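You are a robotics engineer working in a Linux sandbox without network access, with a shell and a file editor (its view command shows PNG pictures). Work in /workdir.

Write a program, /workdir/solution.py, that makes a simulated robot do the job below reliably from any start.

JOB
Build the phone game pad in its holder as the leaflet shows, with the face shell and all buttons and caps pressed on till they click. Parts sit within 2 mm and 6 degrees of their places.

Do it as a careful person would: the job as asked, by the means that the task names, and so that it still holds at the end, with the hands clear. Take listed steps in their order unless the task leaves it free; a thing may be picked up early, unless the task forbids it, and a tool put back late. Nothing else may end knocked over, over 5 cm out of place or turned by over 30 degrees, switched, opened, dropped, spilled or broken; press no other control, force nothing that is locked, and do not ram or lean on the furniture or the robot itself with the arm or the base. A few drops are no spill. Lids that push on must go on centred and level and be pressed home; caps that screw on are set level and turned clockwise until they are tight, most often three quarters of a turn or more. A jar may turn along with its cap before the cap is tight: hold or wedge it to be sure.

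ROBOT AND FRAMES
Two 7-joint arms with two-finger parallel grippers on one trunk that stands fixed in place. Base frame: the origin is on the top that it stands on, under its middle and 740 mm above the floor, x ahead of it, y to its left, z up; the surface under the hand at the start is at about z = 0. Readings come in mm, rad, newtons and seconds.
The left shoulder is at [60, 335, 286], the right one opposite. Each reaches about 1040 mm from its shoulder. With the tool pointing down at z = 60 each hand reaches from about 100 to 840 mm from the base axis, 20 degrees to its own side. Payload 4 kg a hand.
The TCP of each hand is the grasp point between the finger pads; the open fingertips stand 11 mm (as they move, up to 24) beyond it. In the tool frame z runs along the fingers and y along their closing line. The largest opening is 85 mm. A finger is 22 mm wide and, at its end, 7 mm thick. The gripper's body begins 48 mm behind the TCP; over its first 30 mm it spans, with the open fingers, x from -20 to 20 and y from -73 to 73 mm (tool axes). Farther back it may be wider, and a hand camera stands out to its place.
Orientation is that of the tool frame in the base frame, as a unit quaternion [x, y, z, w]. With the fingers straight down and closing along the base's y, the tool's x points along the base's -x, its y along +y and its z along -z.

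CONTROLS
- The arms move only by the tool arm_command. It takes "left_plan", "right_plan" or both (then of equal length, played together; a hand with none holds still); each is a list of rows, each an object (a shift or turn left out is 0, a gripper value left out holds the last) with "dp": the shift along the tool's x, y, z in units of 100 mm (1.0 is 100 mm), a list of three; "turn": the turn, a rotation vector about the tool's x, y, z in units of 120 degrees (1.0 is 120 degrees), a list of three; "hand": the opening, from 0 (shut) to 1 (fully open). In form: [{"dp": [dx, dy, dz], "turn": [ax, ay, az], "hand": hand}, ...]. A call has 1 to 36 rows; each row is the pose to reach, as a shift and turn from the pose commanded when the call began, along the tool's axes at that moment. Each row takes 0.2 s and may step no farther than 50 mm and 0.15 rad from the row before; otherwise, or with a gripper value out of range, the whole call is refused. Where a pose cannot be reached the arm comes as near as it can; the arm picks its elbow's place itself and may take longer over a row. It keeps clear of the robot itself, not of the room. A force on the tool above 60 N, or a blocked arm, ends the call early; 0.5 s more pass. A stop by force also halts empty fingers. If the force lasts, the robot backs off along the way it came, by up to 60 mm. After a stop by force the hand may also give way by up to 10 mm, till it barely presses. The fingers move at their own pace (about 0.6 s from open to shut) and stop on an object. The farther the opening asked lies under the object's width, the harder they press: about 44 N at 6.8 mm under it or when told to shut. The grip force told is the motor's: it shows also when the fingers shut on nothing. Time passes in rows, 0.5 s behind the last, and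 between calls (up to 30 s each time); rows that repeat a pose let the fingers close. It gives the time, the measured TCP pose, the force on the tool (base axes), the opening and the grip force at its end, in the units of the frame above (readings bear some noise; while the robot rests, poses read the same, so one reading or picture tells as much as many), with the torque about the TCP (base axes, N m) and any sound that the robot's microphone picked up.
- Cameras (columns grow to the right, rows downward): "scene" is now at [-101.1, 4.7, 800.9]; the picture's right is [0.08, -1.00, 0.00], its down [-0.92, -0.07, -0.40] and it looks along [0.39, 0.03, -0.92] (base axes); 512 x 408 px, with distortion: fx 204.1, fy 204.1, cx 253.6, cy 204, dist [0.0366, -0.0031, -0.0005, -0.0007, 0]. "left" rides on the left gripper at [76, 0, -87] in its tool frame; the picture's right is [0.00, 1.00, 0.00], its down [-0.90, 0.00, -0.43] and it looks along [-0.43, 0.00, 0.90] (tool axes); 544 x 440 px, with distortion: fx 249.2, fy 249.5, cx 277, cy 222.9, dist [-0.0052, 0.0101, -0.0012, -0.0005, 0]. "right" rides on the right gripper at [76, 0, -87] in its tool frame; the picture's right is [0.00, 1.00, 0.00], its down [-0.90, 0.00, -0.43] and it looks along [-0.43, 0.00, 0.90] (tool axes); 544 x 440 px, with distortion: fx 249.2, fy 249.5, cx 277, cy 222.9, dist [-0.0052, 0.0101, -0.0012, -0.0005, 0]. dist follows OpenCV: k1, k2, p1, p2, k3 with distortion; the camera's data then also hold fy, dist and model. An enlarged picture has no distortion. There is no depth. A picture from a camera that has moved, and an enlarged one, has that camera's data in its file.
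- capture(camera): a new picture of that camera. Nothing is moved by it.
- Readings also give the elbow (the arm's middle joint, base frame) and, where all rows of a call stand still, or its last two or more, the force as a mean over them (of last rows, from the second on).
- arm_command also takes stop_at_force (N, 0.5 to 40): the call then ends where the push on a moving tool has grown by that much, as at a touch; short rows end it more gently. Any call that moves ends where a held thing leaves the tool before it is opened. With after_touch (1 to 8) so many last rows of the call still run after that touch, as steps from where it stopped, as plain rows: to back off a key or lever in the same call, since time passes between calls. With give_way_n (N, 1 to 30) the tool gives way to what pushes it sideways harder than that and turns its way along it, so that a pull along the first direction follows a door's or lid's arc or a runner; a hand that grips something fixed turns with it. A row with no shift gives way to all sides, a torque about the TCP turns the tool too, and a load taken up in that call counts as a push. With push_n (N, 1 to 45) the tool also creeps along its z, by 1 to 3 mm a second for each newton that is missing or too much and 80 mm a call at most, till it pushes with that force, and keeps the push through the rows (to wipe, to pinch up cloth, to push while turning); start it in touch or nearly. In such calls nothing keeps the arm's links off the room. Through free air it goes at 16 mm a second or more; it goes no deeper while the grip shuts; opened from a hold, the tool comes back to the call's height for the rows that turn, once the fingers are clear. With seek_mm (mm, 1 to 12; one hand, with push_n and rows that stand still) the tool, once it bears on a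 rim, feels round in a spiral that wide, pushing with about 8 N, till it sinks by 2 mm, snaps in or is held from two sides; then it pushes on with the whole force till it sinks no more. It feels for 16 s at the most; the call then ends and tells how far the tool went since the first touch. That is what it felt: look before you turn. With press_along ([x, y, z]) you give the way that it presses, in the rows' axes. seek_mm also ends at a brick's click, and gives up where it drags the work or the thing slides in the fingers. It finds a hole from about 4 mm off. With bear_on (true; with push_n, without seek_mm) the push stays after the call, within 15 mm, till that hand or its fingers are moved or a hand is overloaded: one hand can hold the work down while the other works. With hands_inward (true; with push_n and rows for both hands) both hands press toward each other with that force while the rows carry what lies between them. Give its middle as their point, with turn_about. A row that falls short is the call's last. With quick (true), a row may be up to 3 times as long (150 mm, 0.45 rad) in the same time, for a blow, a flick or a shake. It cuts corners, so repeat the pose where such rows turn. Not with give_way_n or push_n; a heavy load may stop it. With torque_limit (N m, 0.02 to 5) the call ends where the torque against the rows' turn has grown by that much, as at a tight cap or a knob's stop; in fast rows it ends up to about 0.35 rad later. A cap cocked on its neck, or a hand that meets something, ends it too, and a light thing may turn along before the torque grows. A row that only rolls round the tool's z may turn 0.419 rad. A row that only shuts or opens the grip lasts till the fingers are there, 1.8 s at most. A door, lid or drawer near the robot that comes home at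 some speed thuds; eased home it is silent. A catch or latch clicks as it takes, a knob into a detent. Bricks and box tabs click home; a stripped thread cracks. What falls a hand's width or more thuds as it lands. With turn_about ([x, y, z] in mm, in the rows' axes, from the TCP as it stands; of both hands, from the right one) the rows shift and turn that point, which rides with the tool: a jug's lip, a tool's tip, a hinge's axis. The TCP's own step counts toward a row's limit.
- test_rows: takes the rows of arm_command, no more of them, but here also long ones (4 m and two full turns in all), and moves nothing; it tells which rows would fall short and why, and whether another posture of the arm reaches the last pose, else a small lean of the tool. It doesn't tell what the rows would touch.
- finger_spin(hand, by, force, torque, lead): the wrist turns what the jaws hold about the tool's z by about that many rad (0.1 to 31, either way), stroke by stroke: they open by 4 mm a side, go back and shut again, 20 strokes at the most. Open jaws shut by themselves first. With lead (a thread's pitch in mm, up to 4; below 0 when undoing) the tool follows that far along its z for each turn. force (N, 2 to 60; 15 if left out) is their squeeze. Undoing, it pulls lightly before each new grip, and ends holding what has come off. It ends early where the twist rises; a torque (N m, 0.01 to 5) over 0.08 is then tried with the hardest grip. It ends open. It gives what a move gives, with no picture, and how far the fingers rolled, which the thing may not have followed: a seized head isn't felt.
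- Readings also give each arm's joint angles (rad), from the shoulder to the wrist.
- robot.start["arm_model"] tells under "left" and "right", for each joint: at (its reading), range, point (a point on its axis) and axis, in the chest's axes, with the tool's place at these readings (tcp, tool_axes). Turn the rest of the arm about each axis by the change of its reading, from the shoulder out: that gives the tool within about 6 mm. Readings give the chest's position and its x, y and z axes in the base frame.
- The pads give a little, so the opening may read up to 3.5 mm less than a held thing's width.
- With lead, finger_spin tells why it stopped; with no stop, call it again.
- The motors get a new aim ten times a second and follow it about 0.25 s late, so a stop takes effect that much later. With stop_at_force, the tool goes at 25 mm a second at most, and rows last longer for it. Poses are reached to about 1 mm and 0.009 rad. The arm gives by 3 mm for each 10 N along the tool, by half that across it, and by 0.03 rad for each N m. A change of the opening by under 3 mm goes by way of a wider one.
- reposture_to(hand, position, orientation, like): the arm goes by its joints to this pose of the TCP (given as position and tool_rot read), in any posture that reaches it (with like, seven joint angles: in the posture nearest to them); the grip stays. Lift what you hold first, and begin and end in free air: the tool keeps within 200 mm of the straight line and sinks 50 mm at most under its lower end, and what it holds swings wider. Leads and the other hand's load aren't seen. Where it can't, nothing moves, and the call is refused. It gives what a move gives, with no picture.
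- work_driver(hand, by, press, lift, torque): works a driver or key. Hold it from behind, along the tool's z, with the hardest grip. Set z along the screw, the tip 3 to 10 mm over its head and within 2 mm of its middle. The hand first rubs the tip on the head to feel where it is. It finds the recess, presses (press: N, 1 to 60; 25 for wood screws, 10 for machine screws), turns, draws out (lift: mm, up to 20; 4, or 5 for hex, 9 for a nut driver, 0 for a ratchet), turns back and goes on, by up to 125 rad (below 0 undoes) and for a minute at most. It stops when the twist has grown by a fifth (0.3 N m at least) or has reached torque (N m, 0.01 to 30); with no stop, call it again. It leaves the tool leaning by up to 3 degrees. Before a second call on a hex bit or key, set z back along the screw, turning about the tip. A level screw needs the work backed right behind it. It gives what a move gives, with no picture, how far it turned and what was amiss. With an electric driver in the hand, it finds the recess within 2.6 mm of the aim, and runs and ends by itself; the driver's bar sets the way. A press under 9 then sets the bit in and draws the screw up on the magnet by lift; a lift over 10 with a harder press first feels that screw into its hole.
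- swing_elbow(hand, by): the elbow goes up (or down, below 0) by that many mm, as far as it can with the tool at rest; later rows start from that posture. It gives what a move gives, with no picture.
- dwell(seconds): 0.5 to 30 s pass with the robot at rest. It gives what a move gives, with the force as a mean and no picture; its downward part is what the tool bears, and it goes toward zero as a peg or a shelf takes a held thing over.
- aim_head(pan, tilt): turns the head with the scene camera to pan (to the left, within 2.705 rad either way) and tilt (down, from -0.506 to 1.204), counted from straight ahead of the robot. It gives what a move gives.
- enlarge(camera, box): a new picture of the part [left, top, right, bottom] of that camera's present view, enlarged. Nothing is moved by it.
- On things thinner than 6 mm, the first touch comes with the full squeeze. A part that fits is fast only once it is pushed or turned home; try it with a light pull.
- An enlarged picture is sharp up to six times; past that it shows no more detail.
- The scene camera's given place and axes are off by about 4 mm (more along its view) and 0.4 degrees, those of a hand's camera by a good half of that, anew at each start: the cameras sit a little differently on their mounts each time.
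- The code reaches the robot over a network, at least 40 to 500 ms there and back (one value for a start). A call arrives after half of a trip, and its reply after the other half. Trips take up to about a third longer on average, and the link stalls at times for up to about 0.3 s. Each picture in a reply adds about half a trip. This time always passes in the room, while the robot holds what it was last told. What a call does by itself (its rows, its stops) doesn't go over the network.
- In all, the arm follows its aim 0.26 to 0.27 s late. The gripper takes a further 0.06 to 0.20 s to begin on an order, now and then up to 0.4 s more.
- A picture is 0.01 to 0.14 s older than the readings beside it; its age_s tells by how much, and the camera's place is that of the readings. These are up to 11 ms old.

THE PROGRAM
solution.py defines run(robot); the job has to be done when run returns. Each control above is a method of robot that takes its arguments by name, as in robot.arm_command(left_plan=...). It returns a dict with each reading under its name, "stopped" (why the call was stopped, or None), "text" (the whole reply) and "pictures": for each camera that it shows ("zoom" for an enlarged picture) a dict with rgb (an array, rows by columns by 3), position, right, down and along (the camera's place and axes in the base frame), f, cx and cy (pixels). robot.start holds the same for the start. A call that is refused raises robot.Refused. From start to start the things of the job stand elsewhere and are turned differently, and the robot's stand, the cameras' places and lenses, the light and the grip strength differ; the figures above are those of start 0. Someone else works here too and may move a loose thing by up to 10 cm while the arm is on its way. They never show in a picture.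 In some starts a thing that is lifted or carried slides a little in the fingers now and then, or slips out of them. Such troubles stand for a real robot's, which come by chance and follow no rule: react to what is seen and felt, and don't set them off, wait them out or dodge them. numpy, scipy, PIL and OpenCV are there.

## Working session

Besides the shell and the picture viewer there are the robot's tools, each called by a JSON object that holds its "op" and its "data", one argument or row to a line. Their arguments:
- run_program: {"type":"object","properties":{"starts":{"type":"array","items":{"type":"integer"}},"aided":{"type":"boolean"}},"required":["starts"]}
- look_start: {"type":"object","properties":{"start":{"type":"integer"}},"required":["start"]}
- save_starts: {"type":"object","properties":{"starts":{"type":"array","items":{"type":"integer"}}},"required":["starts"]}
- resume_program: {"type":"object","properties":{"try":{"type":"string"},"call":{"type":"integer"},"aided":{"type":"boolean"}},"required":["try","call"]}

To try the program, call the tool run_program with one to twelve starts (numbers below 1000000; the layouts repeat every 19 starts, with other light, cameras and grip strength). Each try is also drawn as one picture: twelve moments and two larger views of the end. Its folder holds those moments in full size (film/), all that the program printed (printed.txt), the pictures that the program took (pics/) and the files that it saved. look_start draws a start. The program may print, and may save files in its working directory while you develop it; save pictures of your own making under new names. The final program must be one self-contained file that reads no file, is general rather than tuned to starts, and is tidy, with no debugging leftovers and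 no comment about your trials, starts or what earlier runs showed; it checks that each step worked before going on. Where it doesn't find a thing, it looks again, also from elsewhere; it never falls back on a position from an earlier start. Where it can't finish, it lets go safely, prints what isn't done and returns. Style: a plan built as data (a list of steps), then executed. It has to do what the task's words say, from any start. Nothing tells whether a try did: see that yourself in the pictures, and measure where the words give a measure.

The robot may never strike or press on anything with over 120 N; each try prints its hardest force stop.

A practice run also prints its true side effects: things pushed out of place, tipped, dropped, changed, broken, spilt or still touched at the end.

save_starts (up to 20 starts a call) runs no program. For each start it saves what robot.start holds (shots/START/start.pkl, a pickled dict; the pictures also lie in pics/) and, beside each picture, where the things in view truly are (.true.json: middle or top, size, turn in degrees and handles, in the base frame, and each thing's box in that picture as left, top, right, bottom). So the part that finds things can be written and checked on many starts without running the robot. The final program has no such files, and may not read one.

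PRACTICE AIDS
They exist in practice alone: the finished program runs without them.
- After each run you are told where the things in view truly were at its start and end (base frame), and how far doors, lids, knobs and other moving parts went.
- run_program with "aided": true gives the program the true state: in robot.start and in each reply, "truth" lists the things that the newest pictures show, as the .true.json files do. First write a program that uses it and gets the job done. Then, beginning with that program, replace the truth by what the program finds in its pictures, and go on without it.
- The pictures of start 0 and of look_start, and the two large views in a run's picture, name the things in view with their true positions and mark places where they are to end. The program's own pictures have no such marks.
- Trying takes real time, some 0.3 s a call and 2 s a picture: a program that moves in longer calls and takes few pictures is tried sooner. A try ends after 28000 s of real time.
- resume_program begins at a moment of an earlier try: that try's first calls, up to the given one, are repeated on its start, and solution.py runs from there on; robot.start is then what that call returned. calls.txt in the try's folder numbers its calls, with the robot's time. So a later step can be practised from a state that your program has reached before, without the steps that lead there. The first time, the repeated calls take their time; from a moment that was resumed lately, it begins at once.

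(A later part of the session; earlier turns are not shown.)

```bash
cd /workdir && cat src/d_robot.py src/e_table.py
```

```text
# ---------------------------------------------------------------- the robot

WIDEST = 85.0
MAST = [Prism(circle(52), 0, 70), box(-60, 62, -33, 33, 0, 135), rod((0, 0, 130), (-210, 0, 750), 24)]


def fingertip(width):
    """How far the fingertips stand beyond the TCP at this opening."""
    return min(23.8, np.sqrt(58.5 ** 2 - (width / 2 - 5) ** 2) - 34.2)


def skin(solid, gap):
    """Points all over the surface of a box."""
    axes = [np.linspace(a, b, int(np.ceil((b - a) / gap)) + 1) for a, b in zip(*solid.bounds)]
    points = np.stack(np.meshgrid(*axes), -1).reshape(-1, 3)
    return points[solid.distance(points) > -0.01]


Hand = namedtuple('Hand', 'solids fingers body')


@lru_cache(None)
def hand_model(width):
    """The hand at an opening, in the tool's frame: its solids, and points on fingers and body."""
    tip, half = fingertip(width), width / 2
    knuckle = 58 + 15 * width / WIDEST
    fingers = [box(-11, 11, y, y + 7.3, tip - 36, tip) for y in (half, -half - 7.3)]
    links = [box(-14, 14, y, y + 24, -48, tip - 34) for y in (half, -half - 24)]
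    body = [box(-20, 20, -knuckle, knuckle, -78, -42), box(-36, 36, -50, 50, -145, -78)]
    camera = [box(40, 92, -56, 56, -108, -74), box(36, 92, -25, 25, -150, -108)]
    return Hand(fingers + links + body, np.vstack([skin(s, 3) for s in fingers]),
                np.vstack([skin(s, 14) for s in links + body + camera]))


class Arm:
    """One arm with its hand and camera: what it can reach, and its moves."""

    def __init__(self, rig, side):
        self.rig, self.side = rig, side
        start = rig.robot.start
        model, chest = start['arm_model'][side], np.array(start['chest position'])
        self.zero, self.limits = np.array(model['at']), np.array(model['range'])
        self.pivots, self.axes = model['point'] + chest, model['axis'] / norm(model['axis'])[:, None]
        self.flange = np.eye(4)
        self.flange[:3] = np.c_[np.transpose(model['tool_axes']), model['tcp'] + chest]
        self.base = self.pivots[0, :2]
        self.outward = np.sign(self.base[1])
        self.lens = View(start['pictures'][side])
        self.mount = inv(self.tool) @ self.lens.told       # the camera's pose in the tool's frame
        self.correction = np.eye(4)       # of the camera's place on its mount
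        self.offset = np.eye(4)           # between the camera's told place and the tool's readings
        self.aim = self.tool              # the pose last commanded
        self.holder = None                # where this arm has the holder
        self.mat = None                   # the mat's colour in its camera
        self.parked = self.joints

    def read(self, name):
        return np.array(self.rig.readings[self.side + '_' + name], float)

    @property
    def tool(self):
        place = np.eye(4)
        place[:3] = np.c_[Rotation.from_quat(self.read('tool_rot')).as_matrix(), self.read('position')]
        return place

    @property
    def joints(self):
        return self.read('joint angles')

    @property
    def width(self):
        return float(np.clip(self.read('grip_width'), 0, WIDEST))

    def forward(self, joints):
        """The tool's pose, and the joints' pivots and axes, in a posture."""
        place, pivots, axes = np.eye(4), [], []
        for pivot, axis, angle in zip(self.pivots, self.axes, joints - self.zero):
            pivots.append(carry(place, pivot))
            axes.append(place[:3, :3] @ axis)
            turn = twist([0, 0, 0, *axis * angle])
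            turn[:3, 3] = pivot - carry(turn, pivot)
            place = place @ turn
        return place @ self.flange, np.array(pivots), np.array(axes)

    def may_reach(self, target):
        """Whether the wrist would be neither too near the shoulder nor too far from it."""
        return 235 < norm(carry(target, [0, 0, -310]) - [*self.base, self.pivots[1, 2]]) < 725

    def bearing(self, point):
        """The direction in which a point lies from the arm's base."""
        return np.arctan2(point[1] - self.base[1], point[0] - self.base[0])

    def posture(self, target):
        """The joint angles that reach a pose with the elbow up, or None."""
        if not self.may_reach(target):
            return None
        bearing = self.bearing(carry(target, [0, 0, -310]))
        sense = -self.outward
        joints = np.array([sense * bearing, 0.4, 0, 1.9, 0, 0.9, sense * wrap(yaw_of(target) - bearing)])
        for _ in range(25):
            tool, pivots, axes = self.forward(joints)
            error = np.r_[(target - tool)[:3, 3] / 300, untwist(target @ inv(tool))[3:], -joints[2]]
            if np.abs(error).max() < 3e-4:
                if np.cos(joints[4]) < 0:
                    joints[4:] = joints[4] + PI, -joints[5], joints[6] + PI
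                joints[4:] = wrap(joints[4:])
                inside = (joints > self.limits[:, 0] + 0.02) & (joints < self.limits[:, 1] - 0.02)
                return joints if inside.all() and abs(joints[6]) < 2.9 else None
            slope = np.r_[np.cross(axes, tool[:3, 3] - pivots).T / 300, axes.T, np.eye(7)[2:3]]
            change = np.linalg.solve(slope.T @ slope + 1e-5 * np.eye(7), slope.T @ error)
            joints += change / max(1, np.abs(change).max() / 0.5)
        return None

    def bones(self, joints):
        """The tool's pose, and the ends of the links: base, shoulder, elbow, wrist and hand."""
        tool, pivots, _ = self.forward(joints)
        ends = [[*self.base, 0], [*self.base, pivots[1, 2]], pivots[3], pivots[5], carry(tool, [0, 0, -175])]
        return tool, np.array(ends)

    def solids(self, joints):
        """The links from the base on, and the hand, in a posture."""
        tool, ends = self.bones(joints)
        links = [rod(a, b, radius, 0.9 * radius) for a, b, radius in zip(ends, ends[1:], (47, 56, 52, 47))]
        return links + [s.at(tool) for s in hand_model(round(self.width)).solids]

    def command(self, name, **arguments):
        try:
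            return self.rig.call(name, **arguments)
        finally:
            self.aim = self.tool

    def send(self, poses, width=None, **options):
        """Runs one call through the poses; tells why it ended early, if it did."""
        back = inv(self.aim)
        rows = [{'dp': (v[:3] / 100).tolist(), 'turn': (v[3:] / np.radians(120)).tolist()}
                for v in (untwist(back @ p) for p in poses)]
        if width is not None:
            rows[0]['hand'] = float(np.clip(width / WIDEST, 0, 1))
        reply = self.command('arm_command', **{self.side + '_plan': rows}, **options)
        if any('out of reach' in key for key in reply):
            raise Trouble('the %s arm falls short' % self.side)
        if not reply['stopped'] and 'push_n' not in options:
            self.aim = between(poses[-1], self.tool, 0.3)
        return reply['stopped']

    def way(self, target, step):
        """The poses on the straight way to a target."""
        change = untwist(inv(self.aim) @ target)
        count = int(np.clip(np.ceil(max(norm(change[:3]) / step, norm(change[3:]) / 0.1)), 1, 36))
        return [between(self.aim, target, (k + 1) / count) for k in range(count)]

    def move(self, target, step=20, width=None):
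        stopped = self.send(self.way(target, step), width)
        if stopped:
            raise Trouble('the %s arm stopped: %s' % (self.side, stopped))

    def settle(self, target, within=0.4):
        """Moves to a pose and corrects the level error that is left."""
        for _ in range(4):
            self.move(target)
            if apart(self.tool, target) < within:
                break

    def feel(self, target, force, step=3):
        """Moves toward a pose till the push has grown by the force; tells whether it has."""
        return bool(self.send(self.way(target, step), stop_at_force=force))

    def seek(self):
        """Feels round for the place at which the held thing sinks in."""
        self.send([self.aim] * 2, push_n=10, seek_mm=3)

    def open_to(self, width):
        self.send([self.aim], width)

    def swing(self, joints, target):
        """Goes by the joints to a posture and its pose, in stages if the robot refuses it at one go."""
        try:
            reply = self.command('reposture_to', hand=self.side, position=target[:3, 3].tolist(), like=joints.tolist(),
                                 orientation=Rotation.from_matrix(target[:3, :3]).as_quat().tolist())
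        except Refusal:
            halfway = (self.joints + joints) / 2
            log('refused', self.joints, joints)  #D
            if np.abs(joints - halfway).max() < 0.15:
                raise
            self.swing(halfway, self.forward(halfway)[0])
            return self.swing(joints, target)
        if reply['stopped']:
            raise Trouble('the %s arm stopped: %s' % (self.side, reply['stopped']))

    def sight(self, tool):
        """The view that the camera would have with the tool at a pose."""
        view = copy(self.lens)
        view.camera = tool @ self.mount
        view.blockers = [s.at(tool) for s in hand_model(round(self.width)).solids]
        return view

    def look(self, points):
        """An enlarged picture of these points."""
        sight = self.sight(self.tool)
        view = View(self.rig.enlarge(self.side, sight, points))
        view.camera = self.offset @ view.told @ self.correction
        view.blockers = sight.blockers
        RECORD.append((self.side, self.tool, self.width, view.rgb, view.told, view.camera, view.f, view.centre))  #D
        return view


KEYS = {'truth', 'left_mean force', 'right_mean force'}  #D


class Rig:
    """The whole robot, with its newest readings."""

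    def __init__(self, robot):
        self.robot, self.readings = robot, dict(robot.start)
        self.arms = [Arm(self, 'left'), Arm(self, 'right')]
        self.sounds = []
        KEYS.update(robot.start)  #D

    def call(self, name, **arguments):
        try:
            reply = getattr(self.robot, name)(**arguments)
        except self.robot.Refused as refusal:
            raise Refusal('%s was refused: %s' % (name, refusal))
        self.readings.update(reply)
        self.sounds += re.findall('snap|pop', str(reply.get('heard', '')))
        self.calls = getattr(self, 'calls', 0) + 1  #D
        news = {k: reply[k] for k in set(reply) - KEYS if not any(w in k for w in ('joints allow', 'times; it has', 'stopped (', 'stopped in row', 'taken'))}  #D
        if news:  #D
            log('>>', news)  #D
        if reply['stopped'] and 'as much as was asked' not in reply['stopped']:  #D
            log('>> stopped', reply['stopped'][:250])  #D
        if 'left the tool' in (reply['stopped'] or ''):
            raise Slip('the part slipped out of the fingers')
        return reply

    def other(self, arm):
        return self.arms[arm is self.arms[0]]

    def enlarge(self, camera, view, points):
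        """The enlarged picture of that part of a camera's view in which the points lie."""
        uv = np.clip(view.project(points), 0, view.size)
        zoom = np.clip(((uv.max(0) - uv.min(0) + 12) / view.size).max(), 1 / 6, 1)
        half = view.size * zoom / 2
        middle = np.clip((uv.min(0) + uv.max(0)) / 2, half, view.size - half)
        frame = [int(round(v)) for v in (*middle - half, *middle + half)]
        return self.call('enlarge', camera=camera, box=frame)['pictures']['zoom']


# ---------------------------------------------------------------- the table

@dataclass(eq=False)
class Thing:
    shape: Shape
    place: np.ndarray
    astray: bool = False          # it has toppled or lies on something
    doubtful: bool = False        # it may have toppled, and has to be looked at from several sides

    @property
    def body(self):
        return self.shape.body.at(self.place)

    def overlaps(self, other):
        """Whether the two could not both lie where they are thought to."""
        def intrudes(a, b):
            middle = carry(inv(b.place), a.place[:3, 3]) * [1, 1, 0] + [0, 0, 1]
            return b.shape.body.distance(middle) < a.shape.spans[0][1] / 2 - 1
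        twins = self.shape is other.shape and apart(self.place, other.place) < 15
        return twins or intrudes(self, other) or intrudes(other, self)


def largest(marks):
    """The largest connected run or patch of the marks."""
    labels, count = ndimage.label(marks)
    if not count:
        raise Trouble('the head camera does not show the work place')
    return labels == np.bincount(labels[marks]).argmax()


def footprints(solids, margin):
    """The cells of the table that lie under these solids or within the margin."""
    mask = np.zeros(CELL_X.shape, np.uint8)
    for solid in solids:
        cells = ((ASIDE, AHEAD) - solid.corners[:, 1::-1]) / 2
        cv2.fillConvexPoly(mask, cv2.convexHull(np.int32(cells)), 1)
    return cv2.dilate(mask, np.ones((margin + 1, margin + 1))) > 0


class Table:
    """What is known of the work place, at first from a view of the head camera."""

    def __init__(self, view):
        self.mat = self.find_mat(view)
        back, left = CELL_X[self.mat].max(), CELL_Y[self.mat].max()
        walls = [box(back + 15, 2000, -2000, 2000, 0, 2000), box(-2000, 2000, left + 15, 2000, 0, 2000)]
        self.tall = MAST + walls + [self.find_leaflet(view)]
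        self.holder = self.find_holder(view)
        self.stands = []
        self.loose = []
        self.built = {}           # for each step done, its part's pose in the holder's frame
        self.mistaken = []        # sightings that a closer look did not bear out
        self.upset = set()        # the shapes of which a part may have toppled
        self.unseen = self.mat.copy()

    @staticmethod
    def find_mat(view):
        near = (CELL_X > 0) & (CELL_X < 650)
        view.level(near & (CELL_X < 450) & (np.abs(CELL_Y) < 350))
        across = (view.plain & near).sum(0) > 0.25 * (view.free & near).sum(0) + 3
        across = largest(ndimage.binary_closing(ndimage.binary_opening(across, iterations=5), iterations=15))
        along = largest(view.plain[:, across].sum(1) > 0.15 * view.free[:, across].sum(1))
        return along[:, None] & across

    def find_leaflet(self, view):
        """A solid round the leaflet, which leans back from its foot."""
        paper = np.pad(view.tints[..., 0] > 0.2, ((1, 0), (0, 0)), constant_values=True)
        paper = ndimage.binary_fill_holes(paper)[1:] & self.mat & (CELL_X > 350)
        paper = ndimage.maximum_filter(largest(ndimage.minimum_filter(paper, 41)), 41)
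        cells = np.c_[CELL_X[paper], CELL_Y[paper]]
        left, right = (cells[(cells @ (-1, side)).argmax()] for side in (0.5, -0.5))
        (dx, dy), half = left - right, norm(left - right) / 2 + 3
        upright = pose(*(left + right) / 2, 0, np.arctan2(-dx, dy)) @ twist([0, 0, 0, PI / 2, 0, 0])
        return Prism(np.array([(-3, 0), (195, 0), (195, 270), (125, 270)]), -half, half).at(upright)

    @staticmethod
    def find_holder(view):
        """The holder's pose; its side for the thumb sticks faces the robot."""
        score, place = max(view.sightings(HOLDER, 3), key=lambda s: s[0], default=(0, None))
        if score < 0.3:
            raise Trouble('the holder is not seen')
        return pose(*place[:2, 3], 0, wrap(yaw_of(place) + PI / 2, PI) - PI / 2)

    def fixed(self, finely=False):
        pad = [solid.at(self.holder @ place) for step, place in self.built.items()
               for solid in (step.shape.floor + step.shape.solids if finely else [step.shape.body])]
        return self.tall + pad + [s.at(self.holder) for s in [HOLDER.body] + HOLDER.solids]

    def solids(self, but=None):
        fixed = self.fixed(finely=but is not None and but.astray)
        return fixed + self.stands + [thing.body for thing in self.loose if thing is not but]

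    def seat(self, step):
        """A step's seat in the holder's frame."""
        return next((place for done, place in self.built.items() if done.shape is step.onto), np.eye(4)) @ step.seat

    def pending(self):
        return [step for step in PLAN if step not in self.built]

    def missing(self):
        return Counter(step.shape for step in self.pending()) - Counter(thing.shape for thing in self.loose)

    def distractions(self):
        """The known solids that could be taken for a lost part."""
        pad = [step.shape.body.at(self.holder @ place) for step, place in self.built.items() if not step.shape.large]
        walls = [wall.at(self.holder) for wall in HOLDER.solids]
        return MAST[:2] + pad + walls + self.stands + [thing.body for thing in self.loose]

    def thing_at(self, shape, place):
        """The thing for a pose that was found from several sides."""
        lowest, middle = carry(place, shape.points)[:, 2].min(), carry(place, shape.middle)
        on_stand = shape.rest and abs(lowest - shape.rest) < 3 and clearance(middle[None], self.stands, 8) < 8
        if tilt_of(place) < (0.05 if shape.large else 0.35) and (lowest < 3.5 or on_stand):
            return Thing(shape, pose(*middle[:2], shape.rest if on_stand else 0, yaw_of(place)))
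        return Thing(shape, pose(z=-lowest if lowest < 2 else 0) @ place, astray=True)

    def find_parts(self, view):
        """Adds those of the missing parts that the view shows, the large ones and those on stands first."""
        view.free &= self.mat
        view.cover(self.fixed(), 2)
        if view.free.sum() < 500:
            return
        self.unseen &= ~ndimage.binary_erosion(view.free, iterations=5)
        view.level(view.free)
        for first in (True, False):
            view.cover([thing.body for thing in self.loose] + ([] if first else self.stands), 4)
            found = [(score, Thing(shape, place, doubtful=shape in self.upset))
                     for shape, count in self.missing().items() if (shape.large or shape.rest > 0) == first
                     for score, place in view.sightings(shape, count + 5)]
            for score, thing in sorted(found, key=lambda f: -f[0]):
                known = self.loose + [t for t in self.mistaken if t.shape is thing.shape]
                if score > 0.4 and self.missing()[thing.shape] and not any(thing.overlaps(t) for t in known):
                    self.loose.append(thing)
            self.note_stands()

    def note_stands(self):
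        """The board comes on a block and the rubbers on a rail; both stay when the parts are taken."""
        board, rubbers = ([t.place for t in self.loose if t.shape is s and t.place[2, 3] == s.rest] for s in (BOARD, RUBBER))
        stands = [box(-66, 66, -23.5, 23.5, -11, 0).at(place) for place in board]
        if len(rubbers) == 2 and apart(*rubbers) < 90:
            middle, (dx, dy) = (rubbers[0] + rubbers[1])[:2, 3] / 2, (rubbers[0] - rubbers[1])[:2, 3]
            stands.append(box(-58, 58, -15, 15, 0, 11).at(pose(*middle, 0, np.arctan2(dy, dx))))
        self.stands = stands + [s for s in self.stands if clearance(s.corners.mean(0)[None], stands, 1) > 0]
```

```bash
cd /workdir && cat src/f_plan.py src/z_dev.py
```

```text
# ---------------------------------------------------------------- finding ways

HOVER = 65.0
LIMB = 58.0
LEAN = np.radians(71)

# A way to take a part: the arm, the tool's pose in the part's frame, the part's width between the
# fingers and the opening on the way to it. The turn says which of the part's like poses is meant.
Grip = namedtuple('Grip', 'arm hold width opening turn')


def hold_at(turn, shift, tip, width, tilt=0.0):
    """The tool's pose in a part's frame, with the lowest fingertip at this height and the hand leaning by tilt."""
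    corner = np.sign(tilt) * pose(x=1)[:3, 3]
    leaning = pose(*2 * corner) @ lean(tilt) @ pose(*-11 * corner)
    return pose(z=tip, yaw=turn) @ pose(x=shift) @ leaning @ pose(z=fingertip(width)) @ DOWN


def setting(thing, hold):
    """How a held thing is to meet the mat: as nearly upright as the hand can lean, or else as it lay."""
    if not thing.astray:
        return np.eye(4)
    up = inv(hold)[:3, 2]
    needed = wrap(np.arctan2(up[0], -up[2]) - 0.7 * PI) + 0.7 * PI
    lie = lean(-min(needed, LEAN) if needed < 1.15 * PI else 0) @ DOWN @ inv(hold)
    return pose(*-carry(lie, thing.shape.middle)[:2], -carry(lie, thing.shape.points)[:, 2].min()) @ lie


def drawn_back(tool, by=HOVER):
    return tool @ pose(z=-by)


def like_turns(shape):
    return np.arange(0, 2 * PI - 0.01, shape.period or PI / 12)


class Planner:
    """Works out grips, viewpoints and routes that keep the arms clear of everything known."""

    def __init__(self, rig, table):
        self.rig, self.table = rig, table

    def obstacles(self, arm, but=None):
        """The solids on the table, the other arm where it waits, and the arm's own foot."""
        other = self.rig.other(arm)
        return self.table.solids(but) + other.solids(other.parked) + arm.solids(arm.parked)[:1]

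    @staticmethod
    def hand_room(tool, width, solids, enough=6.0):
        """The fingers' distance from the solids; the rest of the hand has to keep farther off."""
        hand = hand_model(round(width))
        body = carry(tool, hand.body)
        return min(clearance(carry(tool, hand.fingers), solids, enough),
                   clearance(body, solids, enough + 4) - 4, body[:, 2].min() - 4)

    def arm_room(self, arm, joints, solids):
        """The links' distance from the solids."""
        _, ends = arm.bones(joints)
        axis = np.linspace(ends[1:-1], ends[2:], 12).reshape(-1, 3)
        return clearance(axis, solids[:-1], LIMB + 30) - LIMB

    def reaches(self, arm, tools, solids):
        """The arm's posture at the first of these poses, if it can take them all; else None."""
        postures = []
        for tool in tools:
            postures.append(arm.posture(tool))
            if postures[-1] is None or self.arm_room(arm, postures[-1], solids) < 0:
                return None
        return postures[0] if np.ptp(postures, axis=0).max() < 1.2 else None

    def approach_room(self, tool, width, opening, solids):
        """The room that the hand has on its way down to a grip and while it shuts."""
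        room = self.hand_room(tool, width, solids)
        for back in (0, 8, 30, HOVER):
            if room > 0:
                room = min(room, self.hand_room(drawn_back(tool, back), opening, solids))
        return room

    def seat_holds(self, step):
        """The holds with which the fingers fit in at a step's seat, each with a cost."""
        shape, table = step.shape, self.table
        seat = table.seat(step) @ pose(z=step.let_go)
        solids = HOLDER.solids + [s.at(place) for done, place in table.built.items() for s in done.shape.solids]
        (turn, width), holds = shape.spans[0], []
        shifts = (0, -14, 14) if shape.large else (0, -3, 3, -6, 6)
        for extra, shift in product({*like_turns(shape).round(4), round(PI, 4)}, shifts):
            hold = hold_at(turn + extra, shift, shape.tip, width)
            room = min(clearance(carry(seat @ hold, hand_model(round(w)).fingers), solids, 2.5) for w in (width, width + 3))
            if room > 0.7:
                holds.append((abs(shift) / max(shifts) - room, hold))
        return sorted(holds, key=lambda h: h[0])

    def direct_grip(self, thing, step, banned):
        """The best grip with which one arm can both take the thing and put it in its seat."""
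        shape, width, options = thing.shape, thing.shape.spans[0][1], []
        for arm in self.rig.arms:
            solids = self.obstacles(arm, thing)
            seat = arm.holder @ self.table.seat(step) @ pose(z=step.let_go)
            for cost, hold in self.seat_holds(step):
                there = self.reaches(arm, [drawn_back(seat @ hold, 40), seat @ hold], solids[:len(self.table.tall)] + solids[-1:])
                for turn in like_turns(shape) if there is not None else ():
                    tool = thing.place @ pose(yaw=turn) @ hold
                    roll = -arm.outward * wrap(yaw_of(tool) - arm.bearing(tool[:, 3]))
                    effort = abs(roll - there[6]) + 0.5 * abs(roll - arm.joints[6]) + 0.3 * abs(roll)
                    reach = norm(tool[:2, 3] - arm.base) + norm(seat[:2, 3] - arm.base)
                    idle = np.abs(arm.joints - arm.parked).max() < 0.05
                    options.append((2 * cost + 0.5 * effort + reach / 400 + 1.5 * idle, arm, hold, turn, solids))
        return self.first_fit(thing, [(c, Grip(a, h, width, 0, t), s) for c, a, h, t, s in options], banned)

    def any_grip(self, thing, banned):
        """The best grip with which an arm can lift the thing at all, with the hand leaning if need be."""
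        shape, options = thing.shape, []
        tip = shape.tip if thing.place[2, 3] > 5 or shape is BOARD else 1.5
        shifts = (0, -20, 20, -40, 40) if shape.large else (0, -6, 6)
        for arm in self.rig.arms:
            solids = self.obstacles(arm, thing)
            for k, (turn, width) in enumerate(shape.spans if shape.period else shape.spans[:1]):
                for extra, shift, tilt in product({*like_turns(shape).round(4), round(PI, 4)}, shifts,
                                                  np.radians([0, -15, 15, -25, 25, -35, 35, -42, 42, -50, 50])):
                    cost = k + abs(shift) / max(shifts) + 6 * abs(tilt) + norm(thing.place[:2, 3] - arm.base) / 400
                    options.append((cost, Grip(arm, hold_at(turn + extra, shift, tip, width, tilt), width, 0, 0.0), solids))
        return self.first_fit(thing, options, banned)

    def stray_grip(self, thing, banned):
        """A grip across a level axis of a thing that lies anyhow, if possible one that can stand it up again.

        The thing's pose is made to agree with the way in which the shut fingers will hold it.
        """
        shape, middle, ways = thing.shape, carry(thing.place, thing.shape.middle), []
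        for (turn, width), extra in product(shape.spans if shape.period else shape.spans[:1],
                                            {*like_turns(shape).round(4), round(PI, 4)}):
            (x, y, slope), up = (thing.place @ pose(yaw=turn + extra))[:3, 1:3].T
            level = pose(*middle, np.arctan2(-x, y))
            tipped = np.arctan2(up @ level[:3, 0], up[2])
            if abs(slope) < 0.6:
                place = level @ lean(tipped) @ pose(yaw=-turn - extra) @ pose(*-shape.middle)
                ways.append((5 * abs(slope) + 4 * (-2.7 < tipped < -0.5) + width / 50, level, place, width, abs(tipped) > 0.5))
        for _, level, place, width, toppled in sorted(ways, key=lambda w: w[0]):
            points = carry(inv(level) @ place, shape.points)
            (back, _, bottom), (front, side, _) = points.min(0), points.max(0)
            touched, options = points[points[:, 1] > side - 0.15], []
            shifts = np.clip([back + 12, touched[:, 0].mean(), front - 12], -40, 40)
            tips = np.linspace(bottom + 0.7, max(bottom + 1.5, touched[:, 2].max() - 2), 4)
            for arm in self.rig.arms:
                solids = self.obstacles(arm, thing)
                for (i, shift), (j, tip), tilt in product(enumerate(shifts), enumerate(tips), (0.09, 0, -0.3, 0.3, -0.6, 0.6)):
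                    cost = 2 * abs(i - (not toppled)) + 0.7 * j + 8 * abs(tilt - 0.09 * toppled) + norm(middle[:2] - arm.base) / 400
                    hold = level @ hold_at(0, shift + 9 * np.sign(tilt) * (abs(tilt) < 0.1), tip, width, tilt)
                    options.append((cost, Grip(arm, inv(place) @ hold, width, 0, 0.0), solids))
            grip = self.first_fit(Thing(shape, place), options, banned)
            if grip:
                thing.place = place
                return grip
        return None

    def first_fit(self, thing, options, banned):
        """The cheapest of the options that has room, given as cost, grip and obstacles; or None."""
        best = (np.inf, None)
        for cost, grip, solids in sorted(options, key=lambda o: o[0]):
            if cost >= best[0]:
                break
            tool = self.tool_at(thing, grip)
            if not grip.arm.may_reach(tool) or any(a is grip.arm and np.abs(t - tool)[:3, :3].max() < 0.2
                                                    and apart(t, tool) < 10 for a, t in banned):
                continue
            for spare, extra in ((10, 0), (5, 1.5)):
                room = self.approach_room(tool, grip.width, grip.width + spare, solids)
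                total = cost + extra + max(0, 4 - room)
                if room > 1 and total < best[0] and self.reaches(grip.arm, [drawn_back(tool), tool], solids) is not None:
                    best = (total, grip._replace(opening=grip.width + spare))
        return best[1]

    @staticmethod
    def tool_at(thing, grip):
        """The tool's pose for a grip, with the fingertips clear of the table."""
        tool = thing.place @ pose(yaw=grip.turn) @ grip.hold
        lowest = carry(tool, hand_model(round(grip.width)).fingers)[:, 2].min()
        return pose(z=max(0, 0.4 - lowest)) @ tool

    def free_place(self, thing, grip, step):
        """A pose on the mat to set a held thing down at, from where it can be taken to its seat."""
        arm, table, shape, lie = grip.arm, self.table, thing.shape, setting(thing, grip.hold)
        lie = pose(yaw=-yaw_of(lie @ grip.hold)) @ lie
        free = table.mat & ~table.unseen & ~footprints(table.solids(thing), 0)
        room = 2 * cv2.distanceTransform(np.uint8(free), cv2.DIST_L2, 3)
        seat = table.holder @ table.seat(step)
        finishers = [a for a in self.rig.arms if 250 < norm(seat[:2, 3] - a.base) < 700] or self.rig.arms
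        solids, options = self.obstacles(arm, thing), []
        for i, j in np.argwhere(room[::8, ::8] > shape.radius + 16) * 8:
            spot = np.array([CELL_X[i, j], CELL_Y[i, j]])
            if norm(spot) > 190 and any(280 < norm(spot - a.base) < 650 for a in finishers):
                cost = norm(spot - seat[:2, 3]) + 0.5 * norm(spot - arm.tool[:2, 3]) - 5 * min(room[i, j] - shape.radius, 50)
                best = arm.bearing(spot) if thing.astray else yaw_of(arm.tool)
                options += [(cost + (40 + 110 * thing.astray) * abs(yaw), pose(*spot, 0, best + yaw) @ lie)
                            for yaw in np.arange(-5, 7) * PI / 6]
        for _, place in sorted(options, key=lambda o: o[0]):
            tool = self.tool_at(Thing(shape, place), grip._replace(turn=0.0))
            if (arm.may_reach(tool) and self.approach_room(tool, grip.width, grip.width + 8, solids) > 5
                    and self.reaches(arm, [drawn_back(tool), tool], solids) is not None):
                return place
        raise Trouble('there is no free place for the %s' % shape.name)

    def viewpoint(self, arm, point, height, yaws, aside=0.0, slants=(0.25, 0.0, 0.5)):
        """A pose of the tool, at about this height, from which its camera sees the point; or None."""
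        solids = self.obstacles(arm)
        for z, slant, yaw in product((height, height + 70, height + 140), slants, yaws):
            tool = pose(*point[:2], z, yaw) @ pose(slant * (z + 87) - 76, aside) @ DOWN
            if self.hand_room(tool, WIDEST, solids, 20) < 15:
                continue
            joints = self.reaches(arm, [tool], solids)
            if joints is not None:
                sight = arm.sight(tool)
                sight.blockers += self.table.tall + solids[len(self.table.solids()):] + arm.solids(joints)[1:3]
                if sight.shows(np.array([point])).all():
                    return tool
        return None

    def route(self, arm, target, load=None, but=None):
        """The postures by which the arm gets to a pose, with the points of a load in the tool's frame."""
        start, goal = arm.joints, arm.posture(target)
        if goal is None:
            raise Refusal('the %s arm cannot get there' % arm.side)
        solids, width = self.obstacles(arm, but), arm.width

        def room(joints):
            tool = arm.forward(joints)[0]
            points = carry(tool, hand_model(round(width)).fingers[::7] if load is None else load)
            return min(self.hand_room(tool, width, solids, 15), self.arm_room(arm, joints, solids) + 10,
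                       clearance(points, solids, 15), points[:, 2].min() - 5)

        @lru_cache(None)
        def clear(i, j):
            a, b = stations[i], stations[j]
            count = int(np.abs(b - a)[:6].max() / 0.04 + abs(b - a)[6] / 0.2) + 3
            least = min(room(a), room(b), 13) - 2
            return all(room(q) > least for q in np.linspace(a, b, count)[1:-1])

        stations = [start, goal]
        if clear(0, 1):
            return [goal]
        stations += [q for q in self.waypoints(arm, target, goal) if q is not None and room(q) > 10]
        lengths = norm(np.array(stations)[:, None, :6] - np.array(stations)[:, :6])
        ways = [(0, i, j, 1) for i, j in product(range(2, len(stations)), repeat=2)]
        ways.sort(key=lambda w: lengths[w[:-1], w[1:]].sum() + 0.4 * (w[1] != w[2]))
        for _, i, j, _ in ways[:4000]:
            if clear(0, i) and clear(j, 1) and clear(i, j):
                return [stations[k] for k in dict.fromkeys((i, j, 1))]
        raise Refusal('the %s arm finds no way there' % arm.side)

    @staticmethod
    def waypoints(arm, target, goal):
        """Postures round both ends of a move, and on arcs between them."""
        for end, dx, dy, dz in product((arm.tool, target), (-90, 0, 60), (-70, 0, 70), (0, 70)):
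            yield arm.posture(pose(dx, dy, dz) @ end)
        level = max(arm.tool[2, 3], target[2, 3])
        for radius, z in product((270, 350, 450, 580), (level, level + 50, level + 130, 400)):
            joints = arm.posture(pose(arm.base[0] + radius, arm.base[1], z) @ DOWN)
            for share in (0, 0.5, 1) if joints is not None else ():
                first, *_, last = arm.joints + share * (goal - arm.joints)
                yield np.r_[first, joints[1:6], last]

    def waiting_posture(self, arm):
        """A posture high up and as far out to the arm's own side as the walls allow."""
        for bearing in arm.outward * np.radians([60, 45, 30, 15]):
            tool = pose(*arm.base, 330, bearing) @ pose(x=290) @ DOWN
            if self.hand_room(tool, WIDEST, self.table.tall, 30) > 25:
                return arm.posture(tool)
        return arm.parked




def run(robot):
    import sys, pickle, traceback
    sys.path.insert(0, '/workdir/dev')
    import state
    try:
        if robot.start['clock'] > 0:
            worker, first = state.load(globals(), robot)
            KEYS.update(robot.start)
            worker.rig.readings.update(robot.start)
        else:
            worker, first = Worker(Rig(robot)), 0
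            worker.set_up()
        if 'experiment' in globals():
            return experiment(worker, first)
        worker.work()
        worker.finish()
        print('DONE', worker.rig.readings['clock'])
    finally:
        pickle.dump(RECORD, open('record.pkl', 'wb'))
```

```bash
cd /workdir && sed -n 1,270p src/g_work.py
```

```text
# ---------------------------------------------------------------- looking round

class Scout:
    """Moves the arms about and finds out where things are."""

    def __init__(self, rig):
        self.rig = rig
        self.table = self.planner = None
        self.lens = None              # the head camera's view
        self.head = np.eye(4)         # the correction of its place
        self.held = None              # the thing in a hand, with its grip

    def travel(self, arm, target):
        """Takes the tool to a pose by a clear route, with the other arm out of the way."""
        self.park(self.rig.other(arm))
        self.drive(arm, target)

    def drive(self, arm, target):
        thing, load = None, None
        if self.held and self.held[1].arm is arm:
            thing, grip = self.held
            load = carry(inv(grip.hold), thing.shape.body.corners)
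        route = self.planner.route(arm, target, load, thing)
        for joints in route[:-1]:
            arm.swing(joints, arm.forward(joints)[0])
        if np.abs(route[-1] - arm.joints).max() > 0.01:
            arm.swing(route[-1], target)

    def park(self, arm):
        if np.abs(arm.joints - arm.parked).max() > 0.05:
            self.drive(arm, arm.forward(arm.parked)[0])

    def head_pictures(self):
        """The table in enlarged pictures of the head camera."""
        self.rig.call('aim_head', pan=0.0, tilt=1.1)
        self.lens = View(self.rig.call('capture', camera='scene')['pictures']['scene'])
        cells = [spots(rounded(290, 335, 0, x, y), 0) for x in (620, 350, 80) for y in range(-660, 661, 330)]
        return [self.rig.enlarge('scene', self.lens, cell) for cell in cells]

    def overhead(self, views):
        return Overhead(views, MAST + [s for arm in self.rig.arms for s in arm.solids(arm.joints)])

    def set_up(self):
        """Finds the fixed things, calibrates the cameras on the holder and looks for the parts."""
        for arm in self.rig.arms:
            target = pose(arm.base[0] + 270, arm.base[1], 430) @ DOWN
            arm.parked = arm.posture(target)
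            arm.swing(arm.parked, target)
        pictures = self.head_pictures()
        hiding = MAST + [s for arm in self.rig.arms for s in arm.solids(arm.joints)]
        self.table = Table(Overhead([View(p) for p in pictures], hiding))
        close = self.rig.enlarge('scene', self.lens, carry(self.table.holder, spots(rounded(230, 140), 12)))
        self.planner = Planner(self.rig, self.table)
        for arm in self.rig.arms:
            arm.parked = self.planner.waiting_posture(arm)
        for arm in self.rig.arms[::-1]:
            if not (self.calibrate(arm, 0.0) or self.calibrate(arm, 0.3)):
                raise Trouble('the %s camera does not show the holder well' % arm.side)
        holder = self.rig.arms[0].holder
        self.head, _, shares = calibrate([View(close)], HOLDER, holder, np.zeros(6), 4.5)
        log('head', untwist(self.head) * [1, 1, 1, 1e3, 1e3, 1e3], shares)  #D
        views = [View(p, self.head) for p in pictures]
        self.table = self.planner.table = Table(Overhead(views, hiding))
        self.table.holder = holder
        self.table.find_parts(Overhead(views, hiding))
        log('missing', [s.name for s in self.table.missing()])  #D
        self.explore(list(self.table.missing()))
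        for t in self.table.loose:  #D
            log(t.shape.name, t.place[:3, 3].round(), np.degrees(yaw_of(t.place)).round())  #D

    def calibrate(self, arm, turn):
        """Finds how the hand's camera sits on its mount, and where this arm has the holder; tells whether it has."""
        holder, views, tools = self.table.holder, [], []
        bearing = arm.bearing(holder[:, 3]) + turn
        for roll, height, aside in ((-2.3, 190, 50), (-1.4, 90, -20), (-0.5, 170, -50), (0.5, 90, 20), (1.4, 150, 60),
                                    (2.3, 110, -40)):
            yaws = bearing + roll + np.array([0, 0.3, -0.3, 0.6, -0.6])
            tool = self.planner.viewpoint(arm, holder[:3, 3] + [0, 0, 12], height, yaws, aside)
            if tool is not None:
                self.travel(arm, tool)
                views.append(arm.look(carry(holder, spots(rounded(215, 125), 12))))
                tools.append(arm.tool)
        if len(views) < 3:
            return False
        slope = np.vstack([np.c_[tool[:3, :3], np.eye(3, 2)] for tool in tools])
        gaps = np.concatenate([(tool - view.told)[:3, 3] for tool, view in zip(tools, views)])
        arm.offset = pose(*np.linalg.lstsq(slope, gaps, rcond=None)[0][3:])
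        for view in views:
            view.camera = view.told = arm.offset @ view.told
        arm.correction, arm.holder, shares = calibrate(views, HOLDER, holder, (20, 20, 0, 0, 0, 0.1))
        log(arm.side, 'calibrated', arm.offset[:2, 3], untwist(arm.correction) * [1, 1, 1, 1e3, 1e3, 1e3], arm.holder[:2, 3], np.degrees(yaw_of(arm.holder)), shares)  #D
        if shares.min() < 0.45:
            return False
        mounts = [inv(tool) @ view.told @ arm.correction for tool, view in zip(tools, views)]
        arm.mount = mounts[0] @ twist(np.mean([untwist(inv(mounts[0]) @ m) for m in mounts], 0))
        around = carry(arm.holder, rim(rounded(240, 150), 0, gap=5)[:, :3])
        arm.mat = np.median(tints_of(np.hstack([view.sample(view.project(around)[None], view.rgb) for view in views])[0]), 0)
        self.table.holder = arm.holder
        return True

    def look_round(self, point):
        """Looks for missing parts round a point of the table, with a hand's camera."""
        for arm in sorted(self.rig.arms, key=lambda a: norm(point[:2] - a.base)):
            bearing = arm.bearing(point)
            tool = self.planner.viewpoint(arm, point, 190, bearing + np.array([0, 0.8, -0.8, 1.6, -1.6, 2.4, -2.4]))
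            if tool is not None and self.visit(arm, tool):
                self.table.find_parts(self.overhead([arm.look(spots(circle(150, *point[:2]), 0))]))
                return

    def visit(self, arm, tool):
        """Goes to a viewpoint; tells whether there was a way."""
        try:
            self.travel(arm, tool)
        except Refusal:
            return False
        return True

    def explore(self, shapes):
        """Looks into the places not yet seen until none of these shapes is missing."""
        table = self.table
        table.unseen &= ~footprints(table.fixed() + [arm.solids(arm.parked)[0] for arm in self.rig.arms], 8)
        while any(table.missing()[shape] for shape in shapes):
            open_cells = ndimage.binary_erosion(table.unseen, iterations=3)
            if not open_cells.any():
                return
            weight = cv2.GaussianBlur(np.float32(open_cells), (0, 0), 25) * open_cells * (1.2 - CELL_X / AHEAD)
            cell = np.unravel_index(weight.argmax(), weight.shape)
            point = np.array([CELL_X[cell], CELL_Y[cell], 5.0])
            log('explore', point, [s.name for s in table.missing()])  #D
            self.look_round(point)
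            table.unseen &= np.hypot(CELL_X - point[0], CELL_Y - point[1]) > 35

    def survey(self):
        """Looks again where the loose parts lie, as far as the head camera shows the table; gives its view."""
        for arm in self.rig.arms:
            self.park(arm)
        view, table = self.overhead([View(p, self.head) for p in self.head_pictures()]), self.table
        before, table.loose = table.loose, [thing for thing in table.loose if thing.astray]
        hidden, table.unseen = ~ndimage.binary_erosion(view.free, iterations=5), table.mat.copy()
        table.find_parts(view)
        for old in before:
            there = [thing for thing in table.loose if old.overlaps(thing)]
            if not there and table.missing()[old.shape] and (hidden & footprints([old.body], 0)).any():
                table.loose.append(old)
            elif there and there[0].shape is old.shape and apart(there[0].place, old.place) < 5:
                there[0].doubtful = old.doubtful
        log('survey: missing', [s.name for s in table.missing()])  #D
        return view

    def views_round(self, shape, point, reach):
        """Pictures from several sides of the space within reach of a point, each with its odds for the shape."""
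        def viewpoints(arm):
            tools = (self.planner.viewpoint(arm, point, point[2] + 45 + 1.3 * reach, yaws, slants=(0.5, 0.35, 0.15))
                     for yaws in arm.bearing(point) + np.add.outer([-2.1, 0, 2.1], [0, 0.4, -0.4, 0.8, -0.8]))
            return arm, [tool for tool in tools if tool is not None]

        arm, tools = max(map(viewpoints, self.rig.arms), key=lambda v: len(v[1]) - norm(point[:2] - v[0].base) / 1000)
        views = []
        for tool in tools:
            if self.visit(arm, tool):
                if arm.width < WIDEST - 5:
                    arm.open_to(WIDEST)
                view = arm.look(np.vstack([spots(circle(reach, *point[:2]), point[2] + z) for z in (-10, 10)]))
                known = silhouette(view, [solid.corners for solid in view.blockers[:4] + self.table.distractions()])
                view.odds = np.minimum(odds_of(view, shape, arm.mat), 2 - 2 * np.float32(known))
                views.append(view)
        return views

    def examine(self, shape, point, reach=0):
        """Looks for a part that lies anyhow at a point or within reach of it; gives it, or None."""
        for span in [reach] * (reach > 0) + [shape.radius + 14]:
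            views = self.views_round(shape, point, span)
            if len(views) < 2:
                return None
            point, strength = gather(views, shape, point, span, self.table.fixed(finely=True))
            log('gather', len(RECORD) - len(views), len(views), shape.name, point, strength)  #D
            if strength < 0.1:
                return None
        place, match = attitude(views, shape, point)
        log('attitude', carry(place, shape.middle), 'tilt', np.degrees(tilt_of(place)), 'up', place[:3, 2], 'match', match)  #D
        return self.table.thing_at(shape, place) if match > 0.3 else None

    def track(self, shape, point, near=False):
        """Looks for a part that has fallen or toppled: at a point, round it, on the holder, then all over the table."""
        def leads():
            if near:
                yield point, 0
            yield point * [1, 1, 0] + [0, 0, 10], 110
            if norm(point[:2] - self.table.holder[:2, 3]) > 20:
                yield self.table.holder[:3, 3] + [0, 0, 25], 110
            for blob in self.survey().blobs(shape, 3):
                yield blob, 30

        self.table.upset.add(shape)
        for lead, reach in leads():
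            if not self.table.missing()[shape]:
                return
            thing = self.examine(shape, lead, reach)
            if thing:
                return self.table.loose.append(thing)

    def find(self, shape):
        """The known things of a shape, after looking for them if there are none."""
        for search_more in (lambda: None, lambda: self.explore([shape]), lambda: self.track(shape, self.table.holder[:3, 3]),
                            lambda: self.explore([shape])):
            search_more()
            things = [t for t in self.table.loose if t.shape is shape]
            if things:
                return things
        raise Trouble('no %s is to be found' % shape.name)

    def inspect(self, arm, thing):
        """Measures a loose thing from close by; tells whether it stands there."""
        shape = thing.shape
        view = arm.look(carry(thing.place, shape.body.corners * [1 + 12 / shape.radius, 1 + 12 / shape.radius, 1]))
        guesses = [pose(*thing.place[:2, 3], z, yaw_of(thing.place)) for z in {0.0, shape.rest}]
        try:
            place, share = max((recognise(view, shape, g, 12, 0.2) for g in guesses), key=lambda f: f[1])
        except Trouble:
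            return False
        log('inspect', len(RECORD) - 1, shape.name, place[:3, 3], np.degrees(yaw_of(place)), 'moved', apart(place, thing.place), 'share', share)  #D
        if share > 0.55:
            thing.place = place
        return share > 0.55

    def look_again(self, thing):
        """Looks for a thing that is not where or as it was thought to be."""
        table, point = self.table, thing.place[:3, 3] * [1, 1, 0] + [0, 0, 5]
        table.loose.remove(thing)
        table.mistaken = table.mistaken[-3:] + [thing]
        self.look_round(point)
        if table.missing()[thing.shape]:
            self.track(thing.shape, point)


# ---------------------------------------------------------------- doing the job

class Worker(Scout):
    """Carries the plan out."""

    def __init__(self, rig):
        super().__init__(rig)
        self.banned = []              # arms with the poses at which their grips have failed
        self.shaken = False           # whether something may have fallen on the pad

    def choose(self, things, step):
        """The thing to take next and the grip; also tells whether that grip serves for the seat."""
        things = sorted(things, key=lambda t: apart(t.place, self.table.holder))
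        for thing in things:
            grip = self.planner.direct_grip(thing, step, self.banned)
            if grip:
                return thing, grip, True
        for thing in things:
            grip = self.planner.any_grip(thing, self.banned)
            if grip:
                return thing, grip, False
        self.banned = []
        raise Trouble('no hand can get at the %s' % step.shape.name)

    def approach(self, thing, grip):
        """Brings the hand over a thing and measures it from there; tells whether the grip still suits."""
        hover, before = drawn_back(self.planner.tool_at(thing, grip)), thing.place
        log('grip', grip.arm.side, hover[:3, 3], np.degrees(yaw_of(hover)), 'opening', grip.opening, 'hold', untwist(grip.hold @ DOWN))  #D
        self.travel(grip.arm, hover)
        grip.arm.open_to(min(WIDEST, grip.width + 30) if thing.shape.large else grip.opening)
        if not self.inspect(grip.arm, thing):
            self.look_again(thing)
            return False
        tool, solids = self.planner.tool_at(thing, grip), self.planner.obstacles(grip.arm, thing)
        return (apart(before, thing.place) < 6 and abs(wrap(yaw_of(before) - yaw_of(thing.place))) < 0.3
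```

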